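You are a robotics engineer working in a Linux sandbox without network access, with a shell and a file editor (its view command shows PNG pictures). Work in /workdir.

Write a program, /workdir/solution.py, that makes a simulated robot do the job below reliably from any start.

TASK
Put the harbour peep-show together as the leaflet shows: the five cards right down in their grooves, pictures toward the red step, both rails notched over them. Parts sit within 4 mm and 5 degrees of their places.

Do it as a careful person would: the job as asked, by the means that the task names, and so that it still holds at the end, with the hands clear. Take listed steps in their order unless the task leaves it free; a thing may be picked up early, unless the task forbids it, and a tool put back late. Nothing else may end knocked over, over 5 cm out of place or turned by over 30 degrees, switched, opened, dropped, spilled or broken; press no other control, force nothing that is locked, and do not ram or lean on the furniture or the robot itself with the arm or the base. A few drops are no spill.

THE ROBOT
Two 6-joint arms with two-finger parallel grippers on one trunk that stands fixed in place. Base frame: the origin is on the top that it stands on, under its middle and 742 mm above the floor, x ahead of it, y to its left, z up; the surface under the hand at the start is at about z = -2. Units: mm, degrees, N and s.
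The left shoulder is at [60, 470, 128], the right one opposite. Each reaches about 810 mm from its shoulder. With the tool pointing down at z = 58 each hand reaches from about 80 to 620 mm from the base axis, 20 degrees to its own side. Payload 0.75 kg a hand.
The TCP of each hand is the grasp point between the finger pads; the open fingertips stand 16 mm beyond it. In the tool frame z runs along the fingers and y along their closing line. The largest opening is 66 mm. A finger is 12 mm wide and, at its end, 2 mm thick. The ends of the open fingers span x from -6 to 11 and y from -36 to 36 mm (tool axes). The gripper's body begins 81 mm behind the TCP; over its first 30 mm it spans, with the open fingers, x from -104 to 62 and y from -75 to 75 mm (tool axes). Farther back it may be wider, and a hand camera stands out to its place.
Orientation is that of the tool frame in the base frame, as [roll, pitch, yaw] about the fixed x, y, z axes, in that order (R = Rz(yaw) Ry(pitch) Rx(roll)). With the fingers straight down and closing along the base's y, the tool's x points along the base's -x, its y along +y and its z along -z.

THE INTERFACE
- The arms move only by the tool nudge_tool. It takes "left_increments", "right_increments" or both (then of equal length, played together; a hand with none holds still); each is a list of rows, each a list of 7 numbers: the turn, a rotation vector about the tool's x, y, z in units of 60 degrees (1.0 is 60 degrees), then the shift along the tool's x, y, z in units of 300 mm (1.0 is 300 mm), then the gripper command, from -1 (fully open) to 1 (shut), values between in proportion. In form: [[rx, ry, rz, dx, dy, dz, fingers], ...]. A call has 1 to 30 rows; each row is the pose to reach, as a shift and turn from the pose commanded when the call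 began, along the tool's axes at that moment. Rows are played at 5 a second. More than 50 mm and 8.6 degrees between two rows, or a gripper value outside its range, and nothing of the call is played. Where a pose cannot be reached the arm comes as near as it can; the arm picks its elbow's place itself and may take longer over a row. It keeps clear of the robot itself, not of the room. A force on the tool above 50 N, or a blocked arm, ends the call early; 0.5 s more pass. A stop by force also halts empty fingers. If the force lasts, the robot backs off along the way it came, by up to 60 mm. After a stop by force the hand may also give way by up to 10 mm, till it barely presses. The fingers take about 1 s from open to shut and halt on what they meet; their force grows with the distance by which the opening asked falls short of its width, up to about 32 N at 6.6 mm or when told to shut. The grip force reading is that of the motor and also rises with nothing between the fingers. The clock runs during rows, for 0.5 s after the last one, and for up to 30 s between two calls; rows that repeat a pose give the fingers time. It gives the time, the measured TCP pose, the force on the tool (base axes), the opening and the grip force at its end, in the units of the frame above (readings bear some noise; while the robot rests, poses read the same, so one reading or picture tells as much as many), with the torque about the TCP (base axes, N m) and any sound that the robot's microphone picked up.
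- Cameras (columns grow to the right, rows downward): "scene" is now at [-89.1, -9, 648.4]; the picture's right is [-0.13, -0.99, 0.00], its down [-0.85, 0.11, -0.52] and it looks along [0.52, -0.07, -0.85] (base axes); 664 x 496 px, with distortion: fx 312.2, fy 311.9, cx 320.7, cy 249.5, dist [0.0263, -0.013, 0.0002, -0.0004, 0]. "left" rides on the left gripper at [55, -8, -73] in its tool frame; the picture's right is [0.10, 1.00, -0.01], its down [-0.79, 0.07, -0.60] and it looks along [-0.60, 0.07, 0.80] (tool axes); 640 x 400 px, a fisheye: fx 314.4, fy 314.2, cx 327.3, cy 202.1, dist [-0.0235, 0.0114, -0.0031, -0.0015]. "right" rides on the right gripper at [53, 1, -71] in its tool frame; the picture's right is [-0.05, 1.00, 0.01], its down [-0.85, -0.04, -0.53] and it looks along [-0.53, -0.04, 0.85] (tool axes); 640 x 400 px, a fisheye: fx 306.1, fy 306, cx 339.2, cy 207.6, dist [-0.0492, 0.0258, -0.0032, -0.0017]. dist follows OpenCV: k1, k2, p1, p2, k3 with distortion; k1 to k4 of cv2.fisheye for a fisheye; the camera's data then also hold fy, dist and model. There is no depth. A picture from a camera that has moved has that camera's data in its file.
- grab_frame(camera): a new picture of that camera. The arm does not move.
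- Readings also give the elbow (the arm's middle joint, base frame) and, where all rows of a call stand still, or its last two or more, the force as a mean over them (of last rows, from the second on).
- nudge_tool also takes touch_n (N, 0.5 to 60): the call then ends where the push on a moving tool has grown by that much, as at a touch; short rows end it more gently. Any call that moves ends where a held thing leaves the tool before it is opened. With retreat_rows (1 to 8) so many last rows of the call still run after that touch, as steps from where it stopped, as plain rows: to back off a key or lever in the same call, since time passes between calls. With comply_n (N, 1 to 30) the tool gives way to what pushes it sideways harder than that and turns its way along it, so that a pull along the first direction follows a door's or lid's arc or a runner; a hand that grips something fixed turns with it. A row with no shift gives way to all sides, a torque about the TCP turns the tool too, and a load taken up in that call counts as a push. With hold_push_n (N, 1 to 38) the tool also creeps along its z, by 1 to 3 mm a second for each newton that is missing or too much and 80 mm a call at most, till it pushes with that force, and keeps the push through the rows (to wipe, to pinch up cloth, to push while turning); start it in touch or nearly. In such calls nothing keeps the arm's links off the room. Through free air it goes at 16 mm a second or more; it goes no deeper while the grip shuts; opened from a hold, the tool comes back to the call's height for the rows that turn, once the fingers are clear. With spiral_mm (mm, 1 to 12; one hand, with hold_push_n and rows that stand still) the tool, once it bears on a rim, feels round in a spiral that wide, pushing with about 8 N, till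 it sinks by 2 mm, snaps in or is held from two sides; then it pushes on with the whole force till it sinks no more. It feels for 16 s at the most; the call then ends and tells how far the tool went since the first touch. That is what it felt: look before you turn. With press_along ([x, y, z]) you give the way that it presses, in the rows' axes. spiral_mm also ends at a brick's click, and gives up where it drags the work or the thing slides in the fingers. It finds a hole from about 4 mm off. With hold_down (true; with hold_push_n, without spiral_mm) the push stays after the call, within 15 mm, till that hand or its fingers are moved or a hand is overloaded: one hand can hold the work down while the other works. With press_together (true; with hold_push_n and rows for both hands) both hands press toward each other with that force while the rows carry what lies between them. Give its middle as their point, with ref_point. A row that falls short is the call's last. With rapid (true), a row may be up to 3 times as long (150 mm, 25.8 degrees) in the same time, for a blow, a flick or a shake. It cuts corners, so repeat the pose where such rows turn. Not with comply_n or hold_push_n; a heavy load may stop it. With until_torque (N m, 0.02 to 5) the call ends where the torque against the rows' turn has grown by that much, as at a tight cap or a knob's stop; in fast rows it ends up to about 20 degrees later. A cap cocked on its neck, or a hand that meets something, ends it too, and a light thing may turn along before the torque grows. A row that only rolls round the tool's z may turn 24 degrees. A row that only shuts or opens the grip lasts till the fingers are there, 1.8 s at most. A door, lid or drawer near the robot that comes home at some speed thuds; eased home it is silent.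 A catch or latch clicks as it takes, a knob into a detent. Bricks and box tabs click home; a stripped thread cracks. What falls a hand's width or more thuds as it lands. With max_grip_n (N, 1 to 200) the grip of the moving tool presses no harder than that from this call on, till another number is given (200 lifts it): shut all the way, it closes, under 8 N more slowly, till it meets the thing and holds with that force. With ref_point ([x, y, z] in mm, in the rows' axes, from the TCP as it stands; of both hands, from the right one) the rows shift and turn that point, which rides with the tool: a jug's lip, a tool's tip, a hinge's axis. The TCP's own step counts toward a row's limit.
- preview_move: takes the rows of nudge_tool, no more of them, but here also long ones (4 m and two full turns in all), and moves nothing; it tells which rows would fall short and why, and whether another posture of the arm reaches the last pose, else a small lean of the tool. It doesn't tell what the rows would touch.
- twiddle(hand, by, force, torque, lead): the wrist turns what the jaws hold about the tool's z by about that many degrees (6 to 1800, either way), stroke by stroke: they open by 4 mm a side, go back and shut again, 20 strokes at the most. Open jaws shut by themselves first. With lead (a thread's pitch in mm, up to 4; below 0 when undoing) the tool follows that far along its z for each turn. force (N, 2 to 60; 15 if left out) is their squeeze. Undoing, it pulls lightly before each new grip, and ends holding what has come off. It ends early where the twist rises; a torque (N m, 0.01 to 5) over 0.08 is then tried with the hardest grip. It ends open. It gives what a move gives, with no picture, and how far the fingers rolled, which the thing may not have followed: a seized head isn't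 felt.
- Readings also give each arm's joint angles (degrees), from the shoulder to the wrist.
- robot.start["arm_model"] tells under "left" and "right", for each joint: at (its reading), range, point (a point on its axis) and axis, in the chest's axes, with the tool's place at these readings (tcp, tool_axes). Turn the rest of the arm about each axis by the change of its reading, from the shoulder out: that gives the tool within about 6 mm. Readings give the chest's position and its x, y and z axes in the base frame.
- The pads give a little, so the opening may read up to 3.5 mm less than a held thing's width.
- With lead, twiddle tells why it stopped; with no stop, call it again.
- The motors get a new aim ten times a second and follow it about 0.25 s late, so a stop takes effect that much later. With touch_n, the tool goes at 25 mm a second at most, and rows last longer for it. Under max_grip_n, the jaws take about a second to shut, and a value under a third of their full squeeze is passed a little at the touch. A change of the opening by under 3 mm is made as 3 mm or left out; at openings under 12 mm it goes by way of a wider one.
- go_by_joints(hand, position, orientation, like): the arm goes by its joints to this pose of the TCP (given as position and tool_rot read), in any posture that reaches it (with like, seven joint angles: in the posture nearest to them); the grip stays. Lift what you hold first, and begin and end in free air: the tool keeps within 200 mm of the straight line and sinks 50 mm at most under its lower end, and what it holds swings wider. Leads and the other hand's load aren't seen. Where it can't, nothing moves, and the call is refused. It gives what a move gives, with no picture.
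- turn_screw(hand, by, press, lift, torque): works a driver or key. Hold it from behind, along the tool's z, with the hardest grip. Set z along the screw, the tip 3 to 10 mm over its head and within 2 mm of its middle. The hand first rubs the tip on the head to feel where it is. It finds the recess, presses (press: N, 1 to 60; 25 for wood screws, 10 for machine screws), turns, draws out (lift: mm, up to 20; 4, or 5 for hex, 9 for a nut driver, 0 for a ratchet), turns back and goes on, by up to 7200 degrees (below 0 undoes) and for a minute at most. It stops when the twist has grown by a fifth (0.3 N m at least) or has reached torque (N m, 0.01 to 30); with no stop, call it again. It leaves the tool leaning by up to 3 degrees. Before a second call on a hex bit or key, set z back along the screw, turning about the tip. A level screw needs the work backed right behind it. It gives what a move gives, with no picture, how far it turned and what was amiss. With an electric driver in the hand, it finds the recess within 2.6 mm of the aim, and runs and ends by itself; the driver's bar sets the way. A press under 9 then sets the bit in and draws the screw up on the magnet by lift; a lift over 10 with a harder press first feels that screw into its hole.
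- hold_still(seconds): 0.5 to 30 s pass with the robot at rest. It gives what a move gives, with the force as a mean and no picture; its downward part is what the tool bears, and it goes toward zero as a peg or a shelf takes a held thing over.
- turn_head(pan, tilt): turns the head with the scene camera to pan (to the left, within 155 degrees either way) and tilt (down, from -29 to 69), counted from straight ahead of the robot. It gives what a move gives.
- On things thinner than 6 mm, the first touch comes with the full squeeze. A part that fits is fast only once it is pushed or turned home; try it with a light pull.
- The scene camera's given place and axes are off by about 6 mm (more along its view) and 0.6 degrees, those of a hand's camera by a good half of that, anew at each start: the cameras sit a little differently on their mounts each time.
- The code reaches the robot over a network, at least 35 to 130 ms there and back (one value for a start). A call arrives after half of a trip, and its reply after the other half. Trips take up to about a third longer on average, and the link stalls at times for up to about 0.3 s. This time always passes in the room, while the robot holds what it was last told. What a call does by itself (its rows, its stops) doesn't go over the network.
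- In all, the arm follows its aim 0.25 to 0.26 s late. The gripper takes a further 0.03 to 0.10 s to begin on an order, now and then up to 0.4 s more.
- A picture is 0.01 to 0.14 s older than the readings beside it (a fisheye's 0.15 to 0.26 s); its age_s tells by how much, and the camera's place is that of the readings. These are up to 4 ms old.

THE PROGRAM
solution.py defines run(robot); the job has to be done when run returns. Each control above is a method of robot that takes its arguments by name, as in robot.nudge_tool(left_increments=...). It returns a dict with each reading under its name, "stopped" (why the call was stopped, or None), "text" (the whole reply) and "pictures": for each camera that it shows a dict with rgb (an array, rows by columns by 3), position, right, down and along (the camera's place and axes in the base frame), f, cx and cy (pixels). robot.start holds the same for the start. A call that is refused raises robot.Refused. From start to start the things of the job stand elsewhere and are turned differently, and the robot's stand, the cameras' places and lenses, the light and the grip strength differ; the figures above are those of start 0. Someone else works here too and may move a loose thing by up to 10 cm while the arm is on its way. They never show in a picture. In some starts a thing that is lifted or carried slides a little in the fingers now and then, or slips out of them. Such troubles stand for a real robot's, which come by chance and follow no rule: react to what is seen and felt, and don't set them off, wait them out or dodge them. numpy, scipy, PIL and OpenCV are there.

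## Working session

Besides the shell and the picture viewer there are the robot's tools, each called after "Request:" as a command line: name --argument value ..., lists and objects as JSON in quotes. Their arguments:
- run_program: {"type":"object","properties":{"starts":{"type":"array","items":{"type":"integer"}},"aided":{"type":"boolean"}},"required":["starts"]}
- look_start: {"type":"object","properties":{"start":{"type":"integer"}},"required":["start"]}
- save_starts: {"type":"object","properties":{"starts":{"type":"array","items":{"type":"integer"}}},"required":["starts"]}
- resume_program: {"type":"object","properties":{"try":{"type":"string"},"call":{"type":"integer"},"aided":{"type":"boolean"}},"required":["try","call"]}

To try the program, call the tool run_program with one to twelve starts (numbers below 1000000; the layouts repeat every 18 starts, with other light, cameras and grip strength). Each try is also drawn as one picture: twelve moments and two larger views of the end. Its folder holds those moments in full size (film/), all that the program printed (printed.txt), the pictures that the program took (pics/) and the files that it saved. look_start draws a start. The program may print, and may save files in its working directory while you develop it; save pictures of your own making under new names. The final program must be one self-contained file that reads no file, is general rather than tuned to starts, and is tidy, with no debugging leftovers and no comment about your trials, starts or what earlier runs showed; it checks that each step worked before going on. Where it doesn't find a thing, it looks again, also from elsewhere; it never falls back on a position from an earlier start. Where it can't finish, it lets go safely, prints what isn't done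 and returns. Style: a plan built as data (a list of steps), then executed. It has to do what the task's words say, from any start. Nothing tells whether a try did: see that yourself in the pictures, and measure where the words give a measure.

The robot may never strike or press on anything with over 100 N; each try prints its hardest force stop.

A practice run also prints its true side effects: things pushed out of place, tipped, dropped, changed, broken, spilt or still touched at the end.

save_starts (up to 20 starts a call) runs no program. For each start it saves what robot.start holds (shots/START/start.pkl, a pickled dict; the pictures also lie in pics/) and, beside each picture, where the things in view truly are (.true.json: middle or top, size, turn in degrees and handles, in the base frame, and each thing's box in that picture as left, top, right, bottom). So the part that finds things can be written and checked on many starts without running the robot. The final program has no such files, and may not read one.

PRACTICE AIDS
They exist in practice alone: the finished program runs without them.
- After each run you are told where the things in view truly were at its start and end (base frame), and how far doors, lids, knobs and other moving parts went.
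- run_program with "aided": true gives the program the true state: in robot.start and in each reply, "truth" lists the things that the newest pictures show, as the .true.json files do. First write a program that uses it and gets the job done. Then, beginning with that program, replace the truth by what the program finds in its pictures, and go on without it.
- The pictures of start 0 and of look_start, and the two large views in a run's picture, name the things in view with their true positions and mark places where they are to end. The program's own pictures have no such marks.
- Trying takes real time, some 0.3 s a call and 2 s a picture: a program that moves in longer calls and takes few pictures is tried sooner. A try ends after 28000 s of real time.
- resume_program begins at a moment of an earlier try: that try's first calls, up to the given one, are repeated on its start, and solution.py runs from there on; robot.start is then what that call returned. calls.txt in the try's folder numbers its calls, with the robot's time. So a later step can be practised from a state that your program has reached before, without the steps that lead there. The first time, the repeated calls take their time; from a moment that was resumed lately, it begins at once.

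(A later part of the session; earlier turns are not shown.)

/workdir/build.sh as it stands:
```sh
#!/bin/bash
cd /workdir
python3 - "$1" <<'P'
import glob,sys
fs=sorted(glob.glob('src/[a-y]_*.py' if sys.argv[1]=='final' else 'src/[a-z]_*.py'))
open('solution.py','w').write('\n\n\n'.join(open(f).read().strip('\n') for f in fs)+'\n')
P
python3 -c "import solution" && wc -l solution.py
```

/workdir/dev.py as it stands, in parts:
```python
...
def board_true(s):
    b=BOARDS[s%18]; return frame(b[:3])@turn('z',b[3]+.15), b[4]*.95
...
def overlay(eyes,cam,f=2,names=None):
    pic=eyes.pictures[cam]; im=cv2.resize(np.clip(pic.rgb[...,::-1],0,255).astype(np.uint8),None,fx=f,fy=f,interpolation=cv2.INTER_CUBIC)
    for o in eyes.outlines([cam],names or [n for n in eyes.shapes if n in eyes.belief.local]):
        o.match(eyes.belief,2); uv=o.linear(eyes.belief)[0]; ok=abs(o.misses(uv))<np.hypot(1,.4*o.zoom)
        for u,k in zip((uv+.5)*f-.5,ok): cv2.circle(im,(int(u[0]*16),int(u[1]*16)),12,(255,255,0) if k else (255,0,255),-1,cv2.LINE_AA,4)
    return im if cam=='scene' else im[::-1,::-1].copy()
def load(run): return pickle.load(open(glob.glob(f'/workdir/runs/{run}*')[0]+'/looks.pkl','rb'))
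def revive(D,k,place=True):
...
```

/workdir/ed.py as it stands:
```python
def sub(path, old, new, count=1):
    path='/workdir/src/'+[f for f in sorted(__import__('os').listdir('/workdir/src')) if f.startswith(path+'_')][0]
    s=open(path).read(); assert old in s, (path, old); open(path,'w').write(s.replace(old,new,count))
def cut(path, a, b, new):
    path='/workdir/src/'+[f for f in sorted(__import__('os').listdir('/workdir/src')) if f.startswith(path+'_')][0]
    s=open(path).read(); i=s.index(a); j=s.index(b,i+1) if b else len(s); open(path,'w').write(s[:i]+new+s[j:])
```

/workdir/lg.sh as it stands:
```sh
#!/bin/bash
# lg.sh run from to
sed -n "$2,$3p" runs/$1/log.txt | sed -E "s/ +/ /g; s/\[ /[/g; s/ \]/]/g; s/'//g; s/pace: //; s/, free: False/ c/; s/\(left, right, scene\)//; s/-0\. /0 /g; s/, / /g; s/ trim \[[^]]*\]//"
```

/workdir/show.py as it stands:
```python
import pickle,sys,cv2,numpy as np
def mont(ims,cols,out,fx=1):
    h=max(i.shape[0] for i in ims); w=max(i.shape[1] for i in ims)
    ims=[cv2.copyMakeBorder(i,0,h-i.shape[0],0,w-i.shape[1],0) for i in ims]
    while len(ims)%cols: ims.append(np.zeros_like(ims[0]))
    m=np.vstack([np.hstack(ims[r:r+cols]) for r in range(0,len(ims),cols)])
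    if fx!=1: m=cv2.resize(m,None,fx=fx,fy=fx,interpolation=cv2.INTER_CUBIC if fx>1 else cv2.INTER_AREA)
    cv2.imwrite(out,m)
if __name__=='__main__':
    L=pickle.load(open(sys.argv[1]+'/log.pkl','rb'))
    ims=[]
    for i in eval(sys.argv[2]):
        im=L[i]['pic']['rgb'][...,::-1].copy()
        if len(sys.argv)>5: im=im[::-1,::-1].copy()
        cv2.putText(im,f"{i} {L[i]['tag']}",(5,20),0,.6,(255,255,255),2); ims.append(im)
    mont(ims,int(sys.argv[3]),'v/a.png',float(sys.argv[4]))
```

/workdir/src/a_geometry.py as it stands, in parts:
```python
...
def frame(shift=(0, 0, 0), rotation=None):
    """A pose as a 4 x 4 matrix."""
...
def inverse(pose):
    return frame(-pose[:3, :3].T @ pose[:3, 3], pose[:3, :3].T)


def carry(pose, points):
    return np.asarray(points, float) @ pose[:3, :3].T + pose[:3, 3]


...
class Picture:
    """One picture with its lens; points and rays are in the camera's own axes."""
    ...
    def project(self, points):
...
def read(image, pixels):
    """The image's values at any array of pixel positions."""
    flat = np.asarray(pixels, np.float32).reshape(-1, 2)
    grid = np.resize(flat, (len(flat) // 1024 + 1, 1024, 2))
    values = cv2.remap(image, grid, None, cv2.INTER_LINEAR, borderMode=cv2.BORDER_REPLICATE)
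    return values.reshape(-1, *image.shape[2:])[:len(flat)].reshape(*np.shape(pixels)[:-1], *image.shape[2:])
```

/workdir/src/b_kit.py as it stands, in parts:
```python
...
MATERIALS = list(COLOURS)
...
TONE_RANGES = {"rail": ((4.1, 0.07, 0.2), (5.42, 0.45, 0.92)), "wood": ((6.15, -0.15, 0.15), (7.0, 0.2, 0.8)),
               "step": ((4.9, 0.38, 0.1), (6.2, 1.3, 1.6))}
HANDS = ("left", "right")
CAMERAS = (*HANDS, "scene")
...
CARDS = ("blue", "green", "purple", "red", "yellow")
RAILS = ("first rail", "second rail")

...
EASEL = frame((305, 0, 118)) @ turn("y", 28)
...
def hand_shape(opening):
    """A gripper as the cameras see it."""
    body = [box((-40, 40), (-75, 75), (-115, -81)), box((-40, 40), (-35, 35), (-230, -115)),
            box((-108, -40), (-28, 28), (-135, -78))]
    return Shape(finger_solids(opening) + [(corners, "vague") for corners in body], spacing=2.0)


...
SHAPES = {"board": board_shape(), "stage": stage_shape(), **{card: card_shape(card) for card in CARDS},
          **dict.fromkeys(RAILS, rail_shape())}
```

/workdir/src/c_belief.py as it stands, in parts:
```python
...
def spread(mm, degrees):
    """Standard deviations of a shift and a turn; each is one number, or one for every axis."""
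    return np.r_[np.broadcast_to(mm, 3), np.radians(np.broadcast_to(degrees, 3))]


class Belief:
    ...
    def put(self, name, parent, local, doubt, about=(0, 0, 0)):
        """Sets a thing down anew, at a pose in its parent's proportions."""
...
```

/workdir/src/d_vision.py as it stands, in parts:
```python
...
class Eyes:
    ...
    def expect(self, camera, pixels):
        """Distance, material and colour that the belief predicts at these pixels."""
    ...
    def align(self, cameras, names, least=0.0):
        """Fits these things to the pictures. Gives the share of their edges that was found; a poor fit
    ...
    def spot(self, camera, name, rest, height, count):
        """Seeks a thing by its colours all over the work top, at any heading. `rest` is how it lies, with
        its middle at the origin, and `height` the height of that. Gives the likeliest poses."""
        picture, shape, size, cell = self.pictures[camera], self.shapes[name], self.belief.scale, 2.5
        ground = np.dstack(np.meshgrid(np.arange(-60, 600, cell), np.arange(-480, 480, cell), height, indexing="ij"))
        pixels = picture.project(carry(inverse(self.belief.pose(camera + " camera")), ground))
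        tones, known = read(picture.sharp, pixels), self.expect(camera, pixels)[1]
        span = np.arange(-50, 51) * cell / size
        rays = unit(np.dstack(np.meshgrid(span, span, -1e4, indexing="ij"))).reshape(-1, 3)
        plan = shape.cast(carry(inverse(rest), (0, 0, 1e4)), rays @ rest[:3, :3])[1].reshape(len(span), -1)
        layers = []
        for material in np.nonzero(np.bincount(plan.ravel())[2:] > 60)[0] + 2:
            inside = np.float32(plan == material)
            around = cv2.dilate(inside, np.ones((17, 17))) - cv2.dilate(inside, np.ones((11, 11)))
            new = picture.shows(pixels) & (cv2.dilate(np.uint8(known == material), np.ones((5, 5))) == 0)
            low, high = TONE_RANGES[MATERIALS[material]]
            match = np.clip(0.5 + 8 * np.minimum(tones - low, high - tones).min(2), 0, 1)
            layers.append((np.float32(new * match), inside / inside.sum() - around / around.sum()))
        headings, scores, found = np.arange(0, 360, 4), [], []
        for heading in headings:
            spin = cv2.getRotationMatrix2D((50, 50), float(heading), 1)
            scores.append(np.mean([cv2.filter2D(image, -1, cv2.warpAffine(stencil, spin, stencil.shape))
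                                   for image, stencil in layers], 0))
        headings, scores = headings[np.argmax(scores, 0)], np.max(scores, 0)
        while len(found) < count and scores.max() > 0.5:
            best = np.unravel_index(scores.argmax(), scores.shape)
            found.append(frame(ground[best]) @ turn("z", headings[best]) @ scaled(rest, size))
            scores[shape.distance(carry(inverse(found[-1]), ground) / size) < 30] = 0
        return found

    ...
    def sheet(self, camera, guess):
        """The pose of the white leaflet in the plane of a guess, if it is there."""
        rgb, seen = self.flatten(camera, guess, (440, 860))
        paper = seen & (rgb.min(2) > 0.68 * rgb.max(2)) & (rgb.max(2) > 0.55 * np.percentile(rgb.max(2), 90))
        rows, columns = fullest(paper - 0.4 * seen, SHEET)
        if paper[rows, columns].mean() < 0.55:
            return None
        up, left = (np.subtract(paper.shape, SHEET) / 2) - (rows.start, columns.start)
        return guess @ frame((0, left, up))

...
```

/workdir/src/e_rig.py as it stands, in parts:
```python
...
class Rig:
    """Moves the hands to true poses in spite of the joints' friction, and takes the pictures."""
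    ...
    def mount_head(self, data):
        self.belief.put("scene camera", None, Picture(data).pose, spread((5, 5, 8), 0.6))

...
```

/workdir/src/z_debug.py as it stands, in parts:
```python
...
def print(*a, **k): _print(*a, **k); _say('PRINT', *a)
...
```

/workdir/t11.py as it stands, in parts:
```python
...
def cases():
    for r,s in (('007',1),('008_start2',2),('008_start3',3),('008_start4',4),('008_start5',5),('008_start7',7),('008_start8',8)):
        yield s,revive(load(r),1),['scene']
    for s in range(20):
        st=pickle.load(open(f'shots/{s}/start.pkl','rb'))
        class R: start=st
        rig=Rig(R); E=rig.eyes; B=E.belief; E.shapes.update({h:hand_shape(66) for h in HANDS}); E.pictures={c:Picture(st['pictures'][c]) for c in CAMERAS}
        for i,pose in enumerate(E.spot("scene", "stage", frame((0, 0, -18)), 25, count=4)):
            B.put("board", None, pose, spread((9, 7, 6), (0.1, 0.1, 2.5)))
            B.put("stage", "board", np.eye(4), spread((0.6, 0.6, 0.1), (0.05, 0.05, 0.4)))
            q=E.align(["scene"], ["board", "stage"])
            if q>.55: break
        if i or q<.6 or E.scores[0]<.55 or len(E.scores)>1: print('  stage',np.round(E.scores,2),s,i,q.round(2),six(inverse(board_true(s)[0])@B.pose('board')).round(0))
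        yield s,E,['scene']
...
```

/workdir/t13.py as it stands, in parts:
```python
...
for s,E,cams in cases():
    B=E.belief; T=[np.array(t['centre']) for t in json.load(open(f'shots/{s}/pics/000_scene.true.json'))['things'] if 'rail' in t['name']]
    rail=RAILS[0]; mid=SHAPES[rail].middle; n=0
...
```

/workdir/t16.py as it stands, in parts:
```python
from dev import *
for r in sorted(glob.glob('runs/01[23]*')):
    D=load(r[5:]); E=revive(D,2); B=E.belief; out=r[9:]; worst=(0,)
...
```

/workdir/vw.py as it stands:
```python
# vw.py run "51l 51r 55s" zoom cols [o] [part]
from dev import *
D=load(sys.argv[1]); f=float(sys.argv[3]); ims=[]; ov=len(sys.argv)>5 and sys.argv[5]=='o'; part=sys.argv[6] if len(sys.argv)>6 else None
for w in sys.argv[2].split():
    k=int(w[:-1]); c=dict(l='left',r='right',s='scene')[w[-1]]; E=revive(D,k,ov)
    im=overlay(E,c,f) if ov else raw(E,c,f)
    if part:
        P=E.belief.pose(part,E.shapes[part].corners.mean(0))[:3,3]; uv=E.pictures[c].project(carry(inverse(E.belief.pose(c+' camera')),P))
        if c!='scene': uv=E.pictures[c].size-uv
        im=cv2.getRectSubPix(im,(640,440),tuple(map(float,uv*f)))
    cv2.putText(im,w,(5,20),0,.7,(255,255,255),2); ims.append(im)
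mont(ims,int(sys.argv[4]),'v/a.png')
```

```bash
cd /workdir && cat > t17.py <<'E'
from dev import *
from multiprocessing import Pool
class Rb: pass
def one(s):
    rb=Rb(); rb.start=pickle.load(open(f'shots/{s}/start.pkl','rb')); rig=Rig(rb); B,E=rig.belief,rig.eyes
    E.shapes.update({h:hand_shape(66) for h in HANDS}); E.pictures={c:Picture(rb.start['pictures'][c]) for c in CAMERAS}
    T=json.load(open(f'shots/{s}/pics/000_scene.true.json'))['things']; bt,sc=board_true(s); o=dict(s=s)
    o['fing']=min(E.align([h],[h],.7) for h in HANDS)
    for i,pose in enumerate(E.spot("scene", "stage", frame((0, 0, -18)), 25, count=4)):
        B.put("board", None, pose, spread((9, 7, 6), (0.1, 0.1, 2.5))); B.put("stage", "board", np.eye(4), spread((0.6, 0.6, 0.1), (0.05, 0.05, 0.4)))
        a=E.align(["scene"], ["board", "stage"], least=0.55)
        if a>=.55: o.update(rank=i,share=a); break
    else:
        o.update(rank=9,share=0); st=[t for t in T if 'stage' in t['name']][0]; bt[2,3]=st['centre'][2]-22
        B.put("board", None, bt, spread((9, 7, 6), (0.1, 0.1, 2.5))); B.put("stage", "board", np.eye(4), spread(.5,.3)); E.align(["scene"], ["board", "stage"])
    pic=E.pictures['scene']; px=np.dstack(np.meshgrid(np.arange(0,664,1.),np.arange(0,496,1.))); m=E.expect('scene',px)[1]
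    for n,k in (('wood',5),('step',3),('felt',7)):
        mk=(cv2.erode(np.uint8(m==MATERIALS.index(n)),np.ones((k,k)))>0)&(pic.black<.5); o[n]=np.median(pic.sharp[mk],0)
    found=E.spot('scene',RAILS[0],frame(-SHAPES[RAILS[0]].middle),B.pose('board')[2,3]+8,6); o['rails']=[]; o['rt']=[]
    for t in T:
        if 'rail' in t['name']:
            a=np.radians(t['yaw']); P=np.array(t['centre'])+np.linspace(-55,55,40)[:,None]*[np.cos(a),np.sin(a),0]
            uv=pic.project(carry(inverse(B.pose('scene camera')),P)); vis=(E.expect('scene',uv)[1]!=1)&(read(pic.sharp,uv)[:,2]>.15)
            hit=[i for i,p in enumerate(found) if np.linalg.norm(p[:2,3]-t['centre'][:2])<25]
            o['rails'].append((hit[0] if hit else 9, round(vis.mean(),1)))
            if vis.mean()>.7: o['rt'].append(np.median(read(pic.sharp,uv)[vis],0))
        if 'leaflet' in t['name']:
            sh=E.sheet('scene',B.pose('board')@EASEL); o['sheet']=None if sh is None else np.linalg.norm(sh[:2,3]-t['centre'][:2]).round()
    return o
R=Pool(2).map(one,list(range(20))+list(range(100,160))); pickle.dump(R,open('t17.pkl','wb'))
for n in ('wood','step','felt'): v=np.array([o[n] for o in R]); print(n,np.nanmin(v,0),np.nanmedian(v,0),np.nanmax(v,0),TONE_RANGES.get(n))
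v=np.array([t for o in R for t in o['rt']]); print('rail',v.min(0),np.median(v,0),v.max(0),TONE_RANGES['rail'])
print('fing',np.sort([o['fing'] for o in R])[:5],'share',np.sort([o['share'] for o in R])[:12])
print('stage',[(o['s'],o['rank']) for o in R if o['rank']>0])
print('rails',[(o['s'],o['rails']) for o in R if any(h>3 and v>.75 for h,v in o['rails'])])
print('sheet',[(o['s'],o['sheet']) for o in R if o.get('sheet',0) is None or o.get('sheet',0)>35])
E
time python3 t17.py 2>&1 | sed 's/np.float64//g' | cut -c1-900
```

```text
wood [6.16 0.   0.32] [6.42 0.08 0.45] [6.63 0.18 0.64] ((6.15, -0.15, 0.15), (7.0, 0.2, 0.8))
step [5.18 0.49 0.37] [5.54 0.68 0.57] [5.78 0.87 1.41] ((4.9, 0.38, 0.1), (6.2, 1.3, 1.6))
felt [ 5.45 -0.14 -0.01] [ 5.67 -0.05  0.08] [5.93 0.02 0.14] None
rail [5.15 0.09 0.36] [5.74 0.19 0.55] [6.29 0.36 0.96] ((4.1, 0.07, 0.2), (5.42, 0.45, 0.92))
fing [0.91 0.92 0.92 0.93 0.93] share [0.65 0.67 0.68 0.68 0.68 0.68 0.69 0.7  0.7  0.7  0.7  0.7 ]
stage []
rails [(102, [(0, (0.2)), (5, (1.0))])]
sheet [(5, (38.0)), (6, None), (7, None), (8, None), (11, None), (13, None), (19, None), (102, None), (106, None), (107, None), (113, None), (115, None), (117, None), (119, None), (121, (41.0)), (125, (38.0)), (130, None), (133, None), (135, None), (136, None), (141, None), (147, None), (148, None), (150, None), (151, None), (153, None), (155, None)]
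real	1m52.839s
user	3m31.813s
sys	0m8.023s
```

```bash
cd /workdir && cat > t18.py <<'E'
from dev import *
import dev
from multiprocessing import Pool
src=open('src/d_vision.py').read().replace("        while len(found) < count and","        self.top=[]\n        while len(found) < count and").replace("            found.append(frame(ground","            self.top.append(scores.max())\n            found.append(frame(ground").replace("        if paper[rows, columns].mean() < 0.55:","        self.pm=paper[rows, columns].mean()\n        if self.pm < 0.55:")
exec(src,vars(dev))
class Rb: pass
def one(s):
    rb=Rb(); rb.start=pickle.load(open(f'shots/{s}/start.pkl','rb')); rig=Rig(rb); B,E=rig.belief,rig.eyes
    E.shapes.update({h:hand_shape(66) for h in HANDS}); E.pictures={c:Picture(rb.start['pictures'][c]) for c in CAMERAS}; o=[]
    for w in (((6.15, -0.15, 0.15), (7.0, 0.2, 0.8)),((6.0, -0.15, 0.2), (7.0, 0.24, 0.85))):
        TONE_RANGES['wood']=w; E.spot("scene", "stage", frame((0, 0, -18)), 25, count=1); o.append(E.top[0] if E.top else 0)
    return o
def two(r):
    D=load(r[5:]); E=revive(D,3); E.sheet('scene',E.belief.pose('board')@EASEL); pm=E.pm
    k=next(i for i,l in enumerate(D['looks']) if 'first rail' in l['belief']['local'])-1
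    k2=next(i for i,l in enumerate(D['looks']) if 'second rail' in l['belief']['local'])+1
    B2=revive(D,k2,False).belief; E=revive(D,k); out=[]
    for c in ('scene','right'):
        found=E.spot(c,RAILS[0],frame(-SHAPES[RAILS[0]].middle),E.belief.pose('board')[2,3]+8,6)
        out.append(' '.join(f'{t:.2f}'[1:]+'*'*any(np.linalg.norm((p-B2.pose(n,SHAPES[n].middle))[:2,3])<25 for n in RAILS) for p,t in zip(found,E.top)))
    return f'{r[14:]} {pm:.2f} | '+' | '.join(out)
P=Pool(2); R=np.array(P.map(one,list(range(20))+list(range(100,160)))); print(np.sort(R,0)[[0,1,2,5,40]].T)
print(*P.map(two,sorted(glob.glob('runs/01[23]*'))),sep='\n')
E
python3 t18.py
```

```text
[[0.7  0.72 0.72 0.74 0.85]
 [0.78 0.8  0.81 0.82 0.9 ]]multiprocessing.pool.RemoteTraceback: 
"""
Traceback (most recent call last):
  File "/workdir/t18.py", line 20, in two
    out.append(' '.join(f'{t:.2f}'[1:]+'*'*any(np.linalg.norm((p-B2.pose(n,SHAPES[n].middle))[:2,3])<25 for n in RAILS) for p,t in zip(found,E.top)))
               ~~~~~~~~^^^^^^^^^^^^^^^^^^^^^^^^^^^^^^^^^^^^^^^^^^^^^^^^^^^^^^^^^^^^^^^^^^^^^^^^^^^^^^^^^^^^^^^^^^^^^^^^^^^^^^^^^^^^^^^^^^^^^^^^^^^^^
  File "/workdir/t18.py", line 20, in <genexpr>
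    out.append(' '.join(f'{t:.2f}'[1:]+'*'*any(np.linalg.norm((p-B2.pose(n,SHAPES[n].middle))[:2,3])<25 for n in RAILS) for p,t in zip(found,E.top)))
                                           ~~~^^^^^^^^^^^^^^^^^^^^^^^^^^^^^^^^^^^^^^^^^^^^^^^^^^^^^^^^^^^^^^^^^^^^^^^^^
  File "/workdir/t18.py", line 20, in <genexpr>
    out.append(' '.join(f'{t:.2f}'[1:]+'*'*any(np.linalg.norm((p-B2.pose(n,SHAPES[n].middle))[:2,3])<25 for n in RAILS) for p,t in zip(found,E.top)))
                                                                 ~~~~~~~^^^^^^^^^^^^^^^^^^^^
  File "/workdir/src/c_belief.py", line 125, in pose
    return self.motion(name)[0] @ frame(self.size(name) * np.array(at))
           ~~~~~~~~~~~^^^^^^
  File "/workdir/src/c_belief.py", line 116, in motion
    pose, twists = self.motion(self.parent[name])
                               ~~~~~~~~~~~^^^^^^
KeyError: 'second rail'
"""

The above exception was the direct cause of the following exception:

Traceback (most recent call last):
  File "/workdir/t18.py", line 23, in <module>
    print(*P.map(two,sorted(glob.glob('runs/01[23]*'))),sep='\n')
           ~~~~~^^^^^^^^^^^^^^^^^^^^^^^^^^^^^^^^^^^^^^^
KeyError: 'second rail'
```

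```bash
cd /workdir && python3 - <<'E'
from ed import *
sub('b','((6.15, -0.15, 0.15), (7.0, 0.2, 0.8))','((6.0, -0.15, 0.2), (7.0, 0.24, 0.85))')
s=open('t18.py').read()
s=s.replace("k2=next(i for i,l in enumerate(D['looks']) if 'second rail' in l['belief']['local'])+1","k2=max(i for i,l in enumerate(D['looks']) if all(l['belief']['parent'].get(n)=='board' for n in RAILS))")
s=s.replace("R=np.array(P.map(one,list(range(20))+list(range(100,160)))); print(np.sort(R,0)[[0,1,2,5,40]].T)","").replace("{pm:.2f} | ","{pm:.2f} n{k2-k} | ")
open('t18.py','w').write(s)
E
python3 t18.py
```

```text
21 0.76 n5 | .93* .82* .76 .75 .70 .68 | .71 .70 .68 .50
27 0.76 n5 | .95* .94* .52 | .94* .81 .56 .55* .52 .50
29 0.83 n5 | .99* .64* .60 | .71* .66 .54
30 0.78 n5 | .99* .93* .58 | .80
31 0.75 n5 | .93* .72* .54 | .58
32 0.74 n7 | .90* .86* .62 .60 .56 | .80 .60 .60 .53 .53
34 0.78 n5 | .00* .99* | .74* .58 .50
35 0.79 n5 | .98* .95* .68 .68 .61 .57 | .88 .79*
36 0.72 n5 | .99* .94* | .89 .84 .81 .56 .53 .51
37 0.75 n5 | .98* .96* .63 .52 | .70 .64 .59
38 0.73 n5 | .81* .65* | .60* .54 .52*
40 0.80 n5 | .88* .69* .51 | .69 .62 .54
41 0.77 n5 | .91* .82* .56 | .93 .80 .80 .60 .57 .56
42 0.81 n5 | .94* .92* .54 .52 | .81* .79 .78 .67 .58 .53
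43 0.79 n5 | .85* .78* .68 .59 .54 | .74* .67 .67
44 0.78 n5 | .00* .96* .66 .57 | .91* .68 .53
46 0.83 n5 | .94* .83* .53 | .96* .76 .72
51 0.79 n5 | .00* .91* | .59* .57 .52
54 0.77 n5 | .96* .94* | .78* .78 .73 .55 .51 .51
55 0.82 n5 | .98* .97* .56 | .61 .55
56 0.77 n5 | .93* .81 .73 .66* .63 .56 | .84 .77 .70 .59* .52 .52
57 0.80 n5 | .99* .77* | .79 .69* .56
```

```bash
cd /workdir && ./build.sh && rm -rf runs/00[1-8]*/pics runs/01*/pics; df -h /workdir | tail -1
```

```text
1547 solution.py
/dev/vda        252G  5.0G   77G   7% /
```

Request:
run_program --starts '[58,59,60,61,62,63,64,65,66,67,68,69]'

```text
start 58: the program ran to its end; ended at 398 s after 371 calls; force stops 0; side effects: none; picture: runs/017_start58/film.png
truly, at the start (base frame, mm): yellow sky card middle [403.0, -248.0, 61.0], turned -96.0 degrees; green hills card middle [258.0, 170.0, 52.0], turned -96.0 degrees; red houses card middle [443.0, 160.0, 55.0], turned -96.0 degrees; blue boat card middle [302.0, -229.0, 57.0], turned -96.0 degrees; purple curtain card middle [347.0, 145.0, 61.0], turned -96.0 degrees; notched rail middle [240.0, -246.0, 21.0], turned -19.0 degrees; notched rail middle [130.0, -208.0, 16.0], turned 47.0 degrees; grooved stage middle [274.0, -35.0, 30.0], turned -96.0 degrees; peep-show board middle [330.0, -40.0, 13.0], turned -96.0 degrees; peep-show leaflet middle [598.0, -60.0, 128.0], turned -93.0 degrees; round brush middle [739.0, -211.0, 237.0], turned -12.0 degrees
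truly, at the end (base frame, mm): yellow sky card middle [331.0, -39.0, 72.0], turned -96.0 degrees; green hills card middle [306.0, -34.0, 63.0], turned -95.0 degrees; red houses card middle [279.0, -33.0, 66.0], turned -96.0 degrees; blue boat card middle [254.0, -31.0, 68.0], turned -96.0 degrees; purple curtain card middle [227.0, -29.0, 72.0], turned -96.0 degrees; notched rail middle [275.0, -82.0, 121.0], turned -96.0 degrees; notched rail middle [284.0, 14.0, 121.0], turned -95.0 degrees; grooved stage middle [274.0, -34.0, 30.0], turned -96.0 degrees; peep-show board middle [330.0, -40.0, 13.0], turned -96.0 degrees
The peep-show is together.
cpu 89 looks 79

start 59: the program ran to its end; ended at 402 s after 365 calls; force stops 0; side effects: none; picture: runs/017_start59/film.png
truly, at the start (base frame, mm): yellow sky card middle [406.0, -220.0, 58.0], turned -85.0 degrees; green hills card middle [175.0, 182.0, 50.0], turned -85.0 degrees; red houses card middle [368.0, 208.0, 52.0], turned -85.0 degrees; blue boat card middle [299.0, -220.0, 55.0], turned -85.0 degrees; purple curtain card middle [272.0, 173.0, 58.0], turned -85.0 degrees; notched rail middle [238.0, -252.0, 17.0], turned -6.0 degrees; notched rail middle [178.0, -209.0, 17.0], turned 29.0 degrees; peep-show board middle [290.0, -20.0, 9.0], turned -85.0 degrees; grooved stage middle [231.0, -26.0, 27.0], turned -85.0 degrees; peep-show leaflet middle [568.0, -20.0, 123.0], turned -85.0 degrees; round brush middle [735.0, -194.0, 251.0], turned -51.0 degrees; round brush middle [749.0, -139.0, 243.0], turned -51.0 degrees
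truly, at the end (base frame, mm): yellow sky card middle [292.0, -20.0, 70.0], turned -85.0 degrees; green hills card middle [264.0, -20.0, 61.0], turned -85.0 degrees; red houses card middle [237.0, -23.0, 64.0], turned -85.0 degrees; blue boat card middle [210.0, -27.0, 66.0], turned -85.0 degrees; purple curtain card middle [183.0, -30.0, 70.0], turned -85.0 degrees; notched rail middle [242.0, -75.0, 122.0], turned -85.0 degrees; notched rail middle [233.0, 26.0, 122.0], turned -85.0 degrees; grooved stage middle [231.0, -26.0, 27.0], turned -85.0 degrees; peep-show board middle [290.0, -20.0, 9.0], turned -85.0 degrees
The peep-show is together.
cpu 90 looks 78

start 60: the program ran to its end; ended at 444 s after 400 calls; force stops 0; side effects: none; picture: runs/017_start60/film.png
truly, at the start (base frame, mm): yellow sky card middle [450.0, -251.0, 61.0], turned -92.0 degrees; green hills card middle [274.0, 159.0, 52.0], turned -92.0 degrees; red houses card middle [461.0, 162.0, 55.0], turned -92.0 degrees; blue boat card middle [347.0, -239.0, 57.0], turned -92.0 degrees; purple curtain card middle [369.0, 140.0, 61.0], turned -92.0 degrees; notched rail middle [296.0, -237.0, 21.0], turned 177.0 degrees; notched rail middle [181.0, -208.0, 9.0], turned -2.0 degrees; grooved stage middle [305.0, -46.0, 30.0], turned -92.0 degrees; peep-show board middle [362.0, -47.0, 13.0], turned -92.0 degrees; peep-show leaflet middle [632.0, -55.0, 128.0], turned -92.0 degrees
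truly, at the end (base frame, mm): yellow sky card middle [363.0, -48.0, 72.0], turned -92.0 degrees; green hills card middle [337.0, -45.0, 64.0], turned -92.0 degrees; red houses card middle [311.0, -45.0, 66.0], turned -92.0 degrees; blue boat card middle [285.0, -46.0, 68.0], turned -92.0 degrees; purple curtain card middle [259.0, -45.0, 72.0], turned -91.0 degrees; notched rail middle [310.0, -95.0, 122.0], turned 88.0 degrees; notched rail middle [312.0, 2.0, 122.0], turned -91.0 degrees; grooved stage middle [305.0, -46.0, 30.0], turned -92.0 degrees; peep-show board middle [362.0, -47.0, 13.0], turned -92.0 degrees
The peep-show is together.
cpu 93 looks 84

start 61: the program ran to its end; ended at 415 s after 402 calls; force stops 0; side effects: none; picture: runs/017_start61/film.png
truly, at the start (base frame, mm): yellow sky card middle [457.0, -233.0, 63.0], turned -84.0 degrees; green hills card middle [233.0, 147.0, 55.0], turned -84.0 degrees; red houses card middle [416.0, 174.0, 57.0], turned -84.0 degrees; blue boat card middle [355.0, -234.0, 59.0], turned -84.0 degrees; purple curtain card middle [326.0, 140.0, 63.0], turned -84.0 degrees; notched rail middle [302.0, -238.0, 24.0], turned -167.0 degrees; notched rail middle [218.0, -254.0, 24.0], turned -40.0 degrees; grooved stage middle [289.0, -50.0, 33.0], turned -84.0 degrees; peep-show board middle [345.0, -44.0, 16.0], turned -84.0 degrees; peep-show leaflet middle [612.0, 64.0, 131.0], turned -84.0 degrees
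truly, at the end (base frame, mm): yellow sky card middle [346.0, -45.0, 74.0], turned -84.0 degrees; green hills card middle [320.0, -45.0, 66.0], turned -84.0 degrees; red houses card middle [295.0, -48.0, 68.0], turned -84.0 degrees; blue boat card middle [269.0, -53.0, 71.0], turned -84.0 degrees; purple curtain card middle [243.0, -55.0, 74.0], turned -84.0 degrees; notched rail middle [300.0, -98.0, 124.0], turned 96.0 degrees; notched rail middle [290.0, -2.0, 124.0], turned -84.0 degrees; grooved stage middle [289.0, -50.0, 33.0], turned -84.0 degrees; peep-show board middle [345.0, -44.0, 16.0], turned -84.0 degrees; peep-show leaflet middle [612.0, 64.0, 131.0], turned -84.0 degrees
Could not put card 3 into its groove: the red is not where it was.
[pur 3]The peep-show is together.
cpu 92 looks 85

start 62: the program ran to its end; ended at 413 s after 363 calls; force stops 0; side effects: none; picture: runs/017_start62/film.png
truly, at the start (base frame, mm): yellow sky card middle [391.0, -283.0, 60.0], turned -96.0 degrees; green hills card middle [248.0, 139.0, 52.0], turned -96.0 degrees; red houses card middle [435.0, 128.0, 54.0], turned -96.0 degrees; blue boat card middle [291.0, -263.0, 57.0], turned -96.0 degrees; purple curtain card middle [338.0, 113.0, 60.0], turned -96.0 degrees; notched rail middle [235.0, -259.0, 20.0], turned 176.0 degrees; notched rail middle [130.0, -275.0, 17.0], turned -116.0 degrees; grooved stage middle [263.0, -67.0, 30.0], turned -96.0 degrees; peep-show board middle [320.0, -73.0, 12.0], turned -96.0 degrees; peep-show leaflet middle [589.0, -69.0, 127.0], turned -97.0 degrees; round brush middle [770.0, -294.0, 244.0], turned 15.0 degrees; round brush middle [804.0, -252.0, 236.0], turned 15.0 degrees;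 grey stoneware pot middle [808.0, -289.0, 192.0], turned 15.0 degrees; round brush middle [813.0, -328.0, 251.0], turned 15.0 degrees; round brush middle [844.0, -284.0, 228.0], turned 15.0 degrees
truly, at the end (base frame, mm): yellow sky card middle [321.0, -73.0, 71.0], turned -96.0 degrees; green hills card middle [295.0, -68.0, 63.0], turned -96.0 degrees; red houses card middle [269.0, -66.0, 66.0], turned -96.0 degrees; blue boat card middle [242.0, -64.0, 68.0], turned -96.0 degrees; purple curtain card middle [217.0, -62.0, 71.0], turned -96.0 degrees; notched rail middle [264.0, -115.0, 121.0], turned 84.0 degrees; notched rail middle [274.0, -19.0, 121.0], turned -96.0 degrees; grooved stage middle [263.0, -67.0, 30.0], turned -96.0 degrees; peep-show board middle [320.0, -73.0, 12.0], turned -96.0 degrees; peep-show leaflet middle [589.0, -69.0, 127.0], turned -97.0 degrees
The peep-show is together.
cpu 92 looks 78

start 63: the program ran to its end; ended at 413 s after 337 calls; force stops 0; side effects: none; picture: runs/017_start63/film.png
truly, at the start (base frame, mm): yellow sky card middle [388.0, -208.0, 58.0], turned -86.0 degrees; green hills card middle [164.0, 191.0, 49.0], turned -86.0 degrees; red houses card middle [355.0, 215.0, 52.0], turned -86.0 degrees; blue boat card middle [282.0, -207.0, 54.0], turned -86.0 degrees; purple curtain card middle [260.0, 181.0, 58.0], turned -86.0 degrees; notched rail middle [212.0, -239.0, 17.0], turned 13.0 degrees; notched rail middle [84.0, -191.0, 4.0], turned -22.0 degrees; peep-show board middle [276.0, -10.0, 9.0], turned -86.0 degrees; grooved stage middle [218.0, -14.0, 27.0], turned -86.0 degrees; peep-show leaflet middle [553.0, 15.0, 123.0], turned -85.0 degrees; round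 brush middle [709.0, -70.0, 228.0], turned -1.0 degrees; sap green pigment jar middle [731.0, 140.0, 184.0], turned 139.0 degrees; round brush middle [737.0, -109.0, 235.0], turned -1.0 degrees; grey stoneware pot middle [742.0, -75.0, 182.0], turned -1.0 degrees; round brush middle [747.0, -42.0, 221.0], turned -1.0 degrees; round brush middle [774.0, -79.0, 214.0], turned -1.0 degrees
truly, at the end (base frame, mm): yellow sky card middle [277.0, -9.0, 70.0], turned -86.0 degrees; green hills card middle [250.0, -9.0, 61.0], turned -86.0 degrees; red houses card middle [223.0, -13.0, 64.0], turned -85.0 degrees; blue boat card middle [197.0, -15.0, 66.0], turned -86.0 degrees; purple curtain card middle [170.0, -19.0, 70.0], turned -86.0 degrees; notched rail middle [212.0, -239.0, 17.0], turned 13.0 degrees; notched rail middle [84.0, -191.0, 4.0], turned -22.0 degrees; grooved stage middle [218.0, -14.0, 27.0], turned -86.0 degrees; peep-show board middle [276.0, -10.0, 9.0], turned -86.0 degrees
Could not find the rails: a move ended early (out of reach).
Could not notch the right rail over the cards: a move ended early (out of reach).
Could not notch the right rail over the cards: a move ended early (out of reach).
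Could not notch the right rail over the cards: a move ended early (out of reach).
Could not notch the right rail over the cards: a move ended early (out of reach).
Could not notch the right rail over the cards: a move ended early (out of reach).
Not done: notch the right rail over the cards; notch the left rail over the cards; check that both rails still sit.
cpu 80 looks 67

start 64: the program ran to its end; ended at 389 s after 369 calls; force stops 0; side effects: none; picture: runs/017_start64/film.png
truly, at the start (base frame, mm): yellow sky card middle [393.0, -278.0, 66.0], turned -96.0 degrees; green hills card middle [244.0, 146.0, 57.0], turned -95.0 degrees; red houses card middle [432.0, 137.0, 60.0], turned -95.0 degrees; blue boat card middle [290.0, -258.0, 62.0], turned -95.0 degrees; purple curtain card middle [338.0, 121.0, 66.0], turned -96.0 degrees; notched rail middle [225.0, -273.0, 26.0], turned -165.0 degrees; notched rail middle [98.0, -236.0, 19.0], turned -125.0 degrees; grooved stage middle [261.0, -61.0, 35.0], turned -96.0 degrees; peep-show board middle [318.0, -67.0, 18.0], turned -96.0 degrees; peep-show leaflet middle [590.0, -69.0, 132.0], turned -97.0 degrees; round brush middle [787.0, -218.0, 250.0], turned 3.0 degrees
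truly, at the end (base frame, mm): yellow sky card middle [319.0, -68.0, 77.0], turned -96.0 degrees; green hills card middle [293.0, -63.0, 69.0], turned -96.0 degrees; red houses card middle [267.0, -60.0, 72.0], turned -96.0 degrees; blue boat card middle [240.0, -59.0, 74.0], turned -96.0 degrees; purple curtain card middle [214.0, -57.0, 77.0], turned -96.0 degrees; notched rail middle [261.0, -111.0, 128.0], turned -96.0 degrees; notched rail middle [271.0, -13.0, 128.0], turned 84.0 degrees; grooved stage middle [261.0, -61.0, 35.0], turned -96.0 degrees; peep-show board middle [318.0, -67.0, 18.0], turned -96.0 degrees; peep-show leaflet middle [590.0, -69.0, 132.0], turned -97.0 degrees
The peep-show is together.
cpu 90 looks 79

start 65: the program ran to its end; ended at 387 s after 364 calls; force stops 0; side effects: none; picture: runs/017_start65/film.png
truly, at the start (base frame, mm): yellow sky card middle [422.0, -229.0, 62.0], turned -89.0 degrees; green hills card middle [232.0, 169.0, 54.0], turned -89.0 degrees; red houses card middle [418.0, 179.0, 57.0], turned -89.0 degrees; blue boat card middle [320.0, -221.0, 59.0], turned -89.0 degrees; purple curtain card middle [324.0, 153.0, 63.0], turned -89.0 degrees; notched rail middle [243.0, -217.0, 23.0], turned 3.0 degrees; notched rail middle [123.0, -255.0, 10.0], turned 160.0 degrees; grooved stage middle [271.0, -32.0, 32.0], turned -89.0 degrees; peep-show board middle [327.0, -31.0, 15.0], turned -89.0 degrees; peep-show leaflet middle [594.0, -99.0, 130.0], turned -89.0 degrees
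truly, at the end (base frame, mm): yellow sky card middle [329.0, -31.0, 74.0], turned -89.0 degrees; green hills card middle [303.0, -29.0, 65.0], turned -89.0 degrees; red houses card middle [277.0, -30.0, 68.0], turned -89.0 degrees; blue boat card middle [251.0, -32.0, 70.0], turned -89.0 degrees; purple curtain card middle [225.0, -33.0, 74.0], turned -90.0 degrees; notched rail middle [277.0, -80.0, 123.0], turned 91.0 degrees; notched rail middle [276.0, 16.0, 123.0], turned -89.0 degrees; grooved stage middle [271.0, -32.0, 32.0], turned -89.0 degrees; peep-show board middle [327.0, -31.0, 15.0], turned -89.0 degrees; peep-show leaflet middle [594.0, -99.0, 130.0], turned -89.0 degrees
The peep-show is together.
cpu 88 looks 78

start 66: the program ran to its end; ended at 392 s after 366 calls; force stops 0; side effects: none; picture: runs/017_start66/film.png
truly, at the start (base frame, mm): yellow sky card middle [394.0, -225.0, 63.0], turned -85.0 degrees; green hills card middle [174.0, 164.0, 54.0], turned -85.0 degrees; red houses card middle [360.0, 189.0, 57.0], turned -85.0 degrees; blue boat card middle [291.0, -224.0, 59.0], turned -85.0 degrees; purple curtain card middle [270.0, 156.0, 63.0], turned -85.0 degrees; notched rail middle [227.0, -255.0, 23.0], turned -164.0 degrees; notched rail middle [128.0, -265.0, 18.0], turned 72.0 degrees; peep-show board middle [284.0, -31.0, 15.0], turned -85.0 degrees; grooved stage middle [227.0, -36.0, 32.0], turned -85.0 degrees; peep-show leaflet middle [553.0, -9.0, 129.0], turned -85.0 degrees; round brush middle [719.0, -142.0, 236.0], turned 17.0 degrees; round brush middle [759.0, -172.0, 243.0], turned 17.0 degrees; grey stoneware pot middle [754.0, -137.0, 189.0], turned 17.0 degrees; round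 brush middle [749.0, -103.0, 229.0], turned 17.0 degrees; sap green pigment jar middle [782.0, 107.0, 187.0], turned 75.0 degrees
truly, at the end (base frame, mm): yellow sky card middle [285.0, -31.0, 74.0], turned -85.0 degrees; green hills card middle [259.0, -31.0, 65.0], turned -86.0 degrees; red houses card middle [233.0, -33.0, 68.0], turned -86.0 degrees; blue boat card middle [207.0, -37.0, 70.0], turned -85.0 degrees; purple curtain card middle [180.0, -40.0, 74.0], turned -85.0 degrees; notched rail middle [237.0, -84.0, 124.0], turned 95.0 degrees; notched rail middle [229.0, 13.0, 124.0], turned 95.0 degrees; grooved stage middle [227.0, -36.0, 32.0], turned -85.0 degrees; peep-show board middle [284.0, -31.0, 15.0], turned -85.0 degrees
The peep-show is together.
cpu 89 looks 78

start 67: the program ran to its end; ended at 401 s after 375 calls; force stops 0; side effects: none; picture: runs/017_start67/film.png
truly, at the start (base frame, mm): yellow sky card middle [423.0, -270.0, 68.0], turned -97.0 degrees; green hills card middle [278.0, 176.0, 59.0], turned -97.0 degrees; red houses card middle [475.0, 162.0, 62.0], turned -97.0 degrees; blue boat card middle [317.0, -248.0, 64.0], turned -97.0 degrees; purple curtain card middle [375.0, 147.0, 68.0], turned -97.0 degrees; notched rail middle [264.0, -258.0, 26.0], turned 160.0 degrees; notched rail middle [127.0, -194.0, 20.0], turned 126.0 degrees; grooved stage middle [291.0, -41.0, 36.0], turned -97.0 degrees; peep-show board middle [350.0, -48.0, 18.0], turned -97.0 degrees; peep-show leaflet middle [618.0, -80.0, 132.0], turned -97.0 degrees
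truly, at the end (base frame, mm): yellow sky card middle [352.0, -49.0, 80.0], turned -97.0 degrees; green hills card middle [325.0, -43.0, 71.0], turned -97.0 degrees; red houses card middle [297.0, -40.0, 74.0], turned -97.0 degrees; blue boat card middle [270.0, -38.0, 76.0], turned -97.0 degrees; purple curtain card middle [242.0, -35.0, 80.0], turned -97.0 degrees; notched rail middle [291.0, -92.0, 133.0], turned -97.0 degrees; notched rail middle [303.0, 9.0, 133.0], turned 83.0 degrees; grooved stage middle [291.0, -41.0, 36.0], turned -97.0 degrees; peep-show board middle [350.0, -48.0, 18.0], turned -97.0 degrees
[yel 4]The peep-show is together.
cpu 90 looks 79

start 68: the program ran to its end; ended at 402 s after 367 calls; force stops 0; side effects: none; picture: runs/017_start68/film.png
truly, at the start (base frame, mm): yellow sky card middle [377.0, -266.0, 63.0], turned -92.0 degrees; green hills card middle [200.0, 156.0, 54.0], turned -92.0 degrees; red houses card middle [392.0, 158.0, 57.0], turned -92.0 degrees; blue boat card middle [272.0, -253.0, 59.0], turned -92.0 degrees; purple curtain card middle [294.0, 136.0, 63.0], turned -92.0 degrees; notched rail middle [198.0, -276.0, 22.0], turned 169.0 degrees; notched rail middle [82.0, -275.0, 16.0], turned 73.0 degrees; peep-show board middle [288.0, -56.0, 14.0], turned -92.0 degrees; grooved stage middle [230.0, -54.0, 32.0], turned -92.0 degrees; peep-show leaflet middle [558.0, -66.0, 128.0], turned -92.0 degrees; round brush middle [768.0, -234.0, 252.0], turned -52.0 degrees; round brush middle [782.0, -181.0, 244.0], turned -52.0 degrees; grey stoneware pot middle [802.0, -214.0, 193.0], turned -52.0 degrees
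truly, at the end (base frame, mm): yellow sky card middle [289.0, -56.0, 74.0], turned -92.0 degrees; green hills card middle [262.0, -52.0, 66.0], turned -92.0 degrees; red houses card middle [236.0, -52.0, 69.0], turned -92.0 degrees; blue boat card middle [209.0, -53.0, 71.0], turned -92.0 degrees; purple curtain card middle [182.0, -52.0, 74.0], turned -92.0 degrees; notched rail middle [234.0, -104.0, 126.0], turned 88.0 degrees; notched rail middle [237.0, -4.0, 126.0], turned -92.0 degrees; grooved stage middle [230.0, -54.0, 32.0], turned -92.0 degrees; peep-show board middle [288.0, -56.0, 14.0], turned -92.0 degrees
The peep-show is together.
cpu 98 looks 79

start 69: the program ran to its end; ended at 422 s after 384 calls; force stops 0; side effects: none; picture: runs/017_start69/film.png
truly, at the start (base frame, mm): yellow sky card middle [427.0, -243.0, 61.0], turned -91.0 degrees; green hills card middle [249.0, 164.0, 53.0], turned -91.0 degrees; red houses card middle [437.0, 168.0, 56.0], turned -91.0 degrees; blue boat card middle [324.0, -231.0, 58.0], turned -91.0 degrees; purple curtain card middle [342.0, 145.0, 61.0], turned -91.0 degrees; notched rail middle [279.0, -230.0, 22.0], turned 170.0 degrees; notched rail middle [139.0, -232.0, 2.0], turned -10.0 degrees; grooved stage middle [281.0, -39.0, 31.0], turned -91.0 degrees; peep-show board middle [338.0, -41.0, 14.0], turned -91.0 degrees; peep-show leaflet middle [612.0, -60.0, 129.0], turned -93.0 degrees
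truly, at the end (base frame, mm): yellow sky card middle [339.0, -41.0, 73.0], turned -91.0 degrees; green hills card middle [313.0, -38.0, 64.0], turned -91.0 degrees; red houses card middle [287.0, -38.0, 67.0], turned -91.0 degrees; blue boat card middle [261.0, -39.0, 69.0], turned -91.0 degrees; purple curtain card middle [235.0, -38.0, 73.0], turned -91.0 degrees; notched rail middle [286.0, -88.0, 122.0], turned 89.0 degrees; notched rail middle [288.0, 9.0, 122.0], turned -91.0 degrees; grooved stage middle [281.0, -39.0, 31.0], turned -91.0 degrees; peep-show board middle [338.0, -41.0, 14.0], turned -91.0 degrees
The peep-show is together.
cpu 94 looks 81
```

```bash
cd /workdir && n=$(grep -n "Could not" runs/017_start63/log.txt | head -1| cut -d: -f1); ./lg.sh 017_start63 $((n-4)) $((n+3)) | cut -c1-420; grep -h '!!' runs/017*/log.txt | cut -c1-260 | tail -2; n=$(grep -n "Could not" runs/017_start61/log.txt | head -1| cut -d: -f1); ./lg.sh 017_start61 $((n-13)) $((n)) | cut -c1-110
```

```text
 al second rail 0.21 [-2.7 0.2 13.9 -7.1 10.7 -2.4]
 !! 300.6 None ["left hand out of reach approached as far as the arm can: row 8 (row 8: the arm would meet the robots body; short by 7.0 mm and 6.0 degrees)"]
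 mv t301 l [88. 475. 168.] err [-26.5 -50.8 0.] [-2.4 -0.8 -41.3] F [-0.9 -2.9 2.1] o 66.0 
 mv t301 r [150. -265. 183.] err [-0.6 -0.4 -3.] [-0.6 0.2 0.1] F [-1.9 -0.9 -1.1] o 66.0 
PRINT Could not find the rails: a move ended early (out of reach).
 mv t304 l [117. 172. 183.] err [7. 3.9 -10.] [1.9 -0.2 1.] F [-0.7 4.7 -2.1] o 66.0 
 mv t304 r [146. -208. 183.] err [2. 1.5 -5.2] [-1.6 0.4 -0.1] F [-0.5 -4.5 -1.3] o 66.0 
 LOOK 61  | l:l 0.97 0.0 | r:r 0.92 0.0 | l:s 0.84 0.5 | r:s 0.88 0.9 | s:s 0.80 0.1
   !! 380.1 None ["left hand out of reach, approached as far as the arm can: row 5 (row 5: the arm would meet the robot's body; short by 19.0 mm and 1.0 degrees)"]
   !! 401.9 None ["left hand out of reach, approached as far as the arm can: row 5 (row 5: the arm would meet the robot's body; short by 19.0 mm and 1.0 degrees)"]
 mv t149 l [293. -56. 143.] err [2.2 0.1 4.] [-0.5 -0.2 0.1] F [0.4 2.1 4.2] o 2.0 {8.0 free: np.False_}
 mv t150 l [293. -56. 157.] err [-0.2 0. -0.5] [-0.1 -0.1 -0.] F [-4.1 8.4 -3.1] o 2.0 {8.0 free: np.True_}
 LOOK 33  | r:r 0.99 0.0 | l:s 0.95 0.7 | r:s 0.80 0.2 | s:s 0.86 0.1
 al red 0.89 [-0.2 -0.6 -0.5 -0.5 0.2 0.1]
 miss red [[-0.1 -0.2 38.3] [0.0 -0.2 37.1]]
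 mv t152 l [293. -56. 154.] err [0.5 0.4 1.5] [-0.1 0.1 -0.] F [-4.0 8.9 -3.8] o 2.0 {8.0 free: np.True_}
 mv t154 l [293. -56. 150.] err [-0.5 -1.1 1.9] [-0.2 -0.2 -0.1] F [1.7 -1.1 2.6] o 2.0 {8.0 free: np.False_}
 mv t155 l [293. -56. 147.] err [0. -0.8 1.2] [-0.1 -0.2 -0.] F [0.5 -1.7 1.9] o 2.0 {8.0 free: np.False_}
 mv t156 l [293. -56. 144.] err [2.2 0.1 2.3] [-0.1 -0.1 0.1] F [1.2 -1.1 5.4] o 2.0 {8.0 free: np.False_}
 LOOK 34  | r:r 0.99 0.0 | l:s 0.90 0.5 | r:s 0.80 0.1 | s:s 0.87 0.1
 al red 0.54 [-0.3 0.3 -1. 0.3 0. -0.2]
 al red 0.53 [-0.7 -0.3 -0.9 0. -0.1 -0.4]
 al red 0.58 [4.1 -1.9 -0.9 -0.5 -2.1 -3.8]
PRINT Could not put card 3 into its groove: the red is not where it was.
```

```bash
cd /workdir && n=$(grep -n "Could not" runs/017_start63/log.txt | head -1| cut -d: -f1); ./lg.sh 017_start63 $((n-45)) $((n+40)) | awk '/ al /{printf "%s %s; ", substr($2,1,1), $4; next}{print substr($0,1,42)}'; python3 vw.py 017_start63 "60s 60r" 0.95 2 n
```

```text
f 0.75; f 0.36; f 0.38;  mv t276 r [336. -124. 168.] err [1. 0.8 -
 mv t276 l [113. 229. 183.] err [-1.8 0.5 
 LOOK 58  | l:l 0.99 0.0 | r:r 0.96 0.0 | 
f 0.39; f 0.66; f 0.55; f 0.37; f 0.70; f 0.62; f 0.58; f 0.57;  LOOK 59  | l:l 0.97 0.0 | r:r 0.96 0.0 | 
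s 0.26; s 0.09; s 0.49; s 0.53; s 0.54; s 0.54; s 0.16; s 0.28; s 0.44; s 0.53; s 0.36; s 0.55; s 0.58; s 0.28; s 0.83; s 0.70; s 0.72;  mv t292 l [-20. 251. 168.] err [0.1 -1.7 
 mv t292 r [151. -265. 183.] err [-0.9 -1.
 LOOK 60  | l:l 0.97 0.0 | r:r 0.89 0.0 | 
s 0.00; s 0.00; s 0.00; s 0.00; s 0.69; s 0.44; s 0.21;  !! 300.6 None ["left hand out of reach ap
 mv t301 l [88. 475. 168.] err [-26.5 -50.
 mv t301 r [150. -265. 183.] err [-0.6 -0.
PRINT Could not find the rails: a move end
 mv t304 l [117. 172. 183.] err [7. 3.9 -1
 mv t304 r [146. -208. 183.] err [2. 1.5 -
 LOOK 61  | l:l 0.97 0.0 | r:r 0.92 0.0 | 
CHOOSE second rail left [0. -19.9 25.5 -11
 mv t314 l [66. 331. 175.] err [-1.6 -0.9 
 mv t314 r [150. -258. 183.] err [0.4 -0.1
 !! 315.0 None ["left hand out of reach ap
 mv t315 l [66. 331. 68.] err [-0.3 0.1 24
PRINT Could not notch the right rail over 
 mv t317 l [66. 331. 132.] err [0.5 2.7 -1
 mv t318 l [66. 333. 165.] err [-0.2 2.9 -
 mv t326 l [117. 172. 183.] err [3. -0.2 -
 mv t326 r [146. -208. 183.] err [-0.3 -0.
 LOOK 62  | l:l 0.98 0.0 | r:r 0.93 0.0 | 
CHOOSE second rail left [0. -19.9 25.5 -11
 mv t335 l [66. 331. 175.] err [-3.2 -0.7 
 mv t335 r [150. -258. 183.] err [-1.1 -0.
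 !! 336.6 None ["left hand out of reach ap
 mv t337 l [66. 331. 68.] err [0.2 -0.4 24
PRINT Could not notch the right rail over 
 mv t338 l [66. 330. 132.] err [-0.9 1.7 -
 mv t340 l [66. 332. 165.] err [-2.6 2.5 -
 mv t347 l [117. 172. 183.] err [5.6 0.6 -
 mv t347 r [146. -208. 183.] err [0.4 -0.2
 LOOK 63  | l:l 0.97 0.0 | r:r 0.94 0.0 | 
CHOOSE second rail left [0. -19.9 25.5 -11
 mv t357 l [66. 331. 175.] err [-6.2 -0.3 
 mv t357 r [150. -258. 183.] err [-0.4 -0.
 !! 358.5 None ["left hand out of reach ap
 mv t358 l [66. 331. 68.] err [-1.3 -1.9 1
PRINT Could not notch the right rail over 
 mv t360 l [65. 329. 124.] err [-0.4 1.5 -
 mv t362 l [65. 330. 165.] err [-1.8 2.6 -
 mv t369 l [117. 172. 183.] err [6.8 1.8 -
 mv t369 r [146. -208. 183.] err [0.7 0.2 
 LOOK 64  | l:l 1.00 0.0 | r:r 0.93 0.0 | 
CHOOSE second rail left [0. -19.9 25.5 -11
 mv t378 l [66. 331. 175.] err [-8.3 -0.5 
 mv t378 r [150. -258. 183.] err [-0.3 0.2
 !! 380.1 None ["left hand out of reach ap
```

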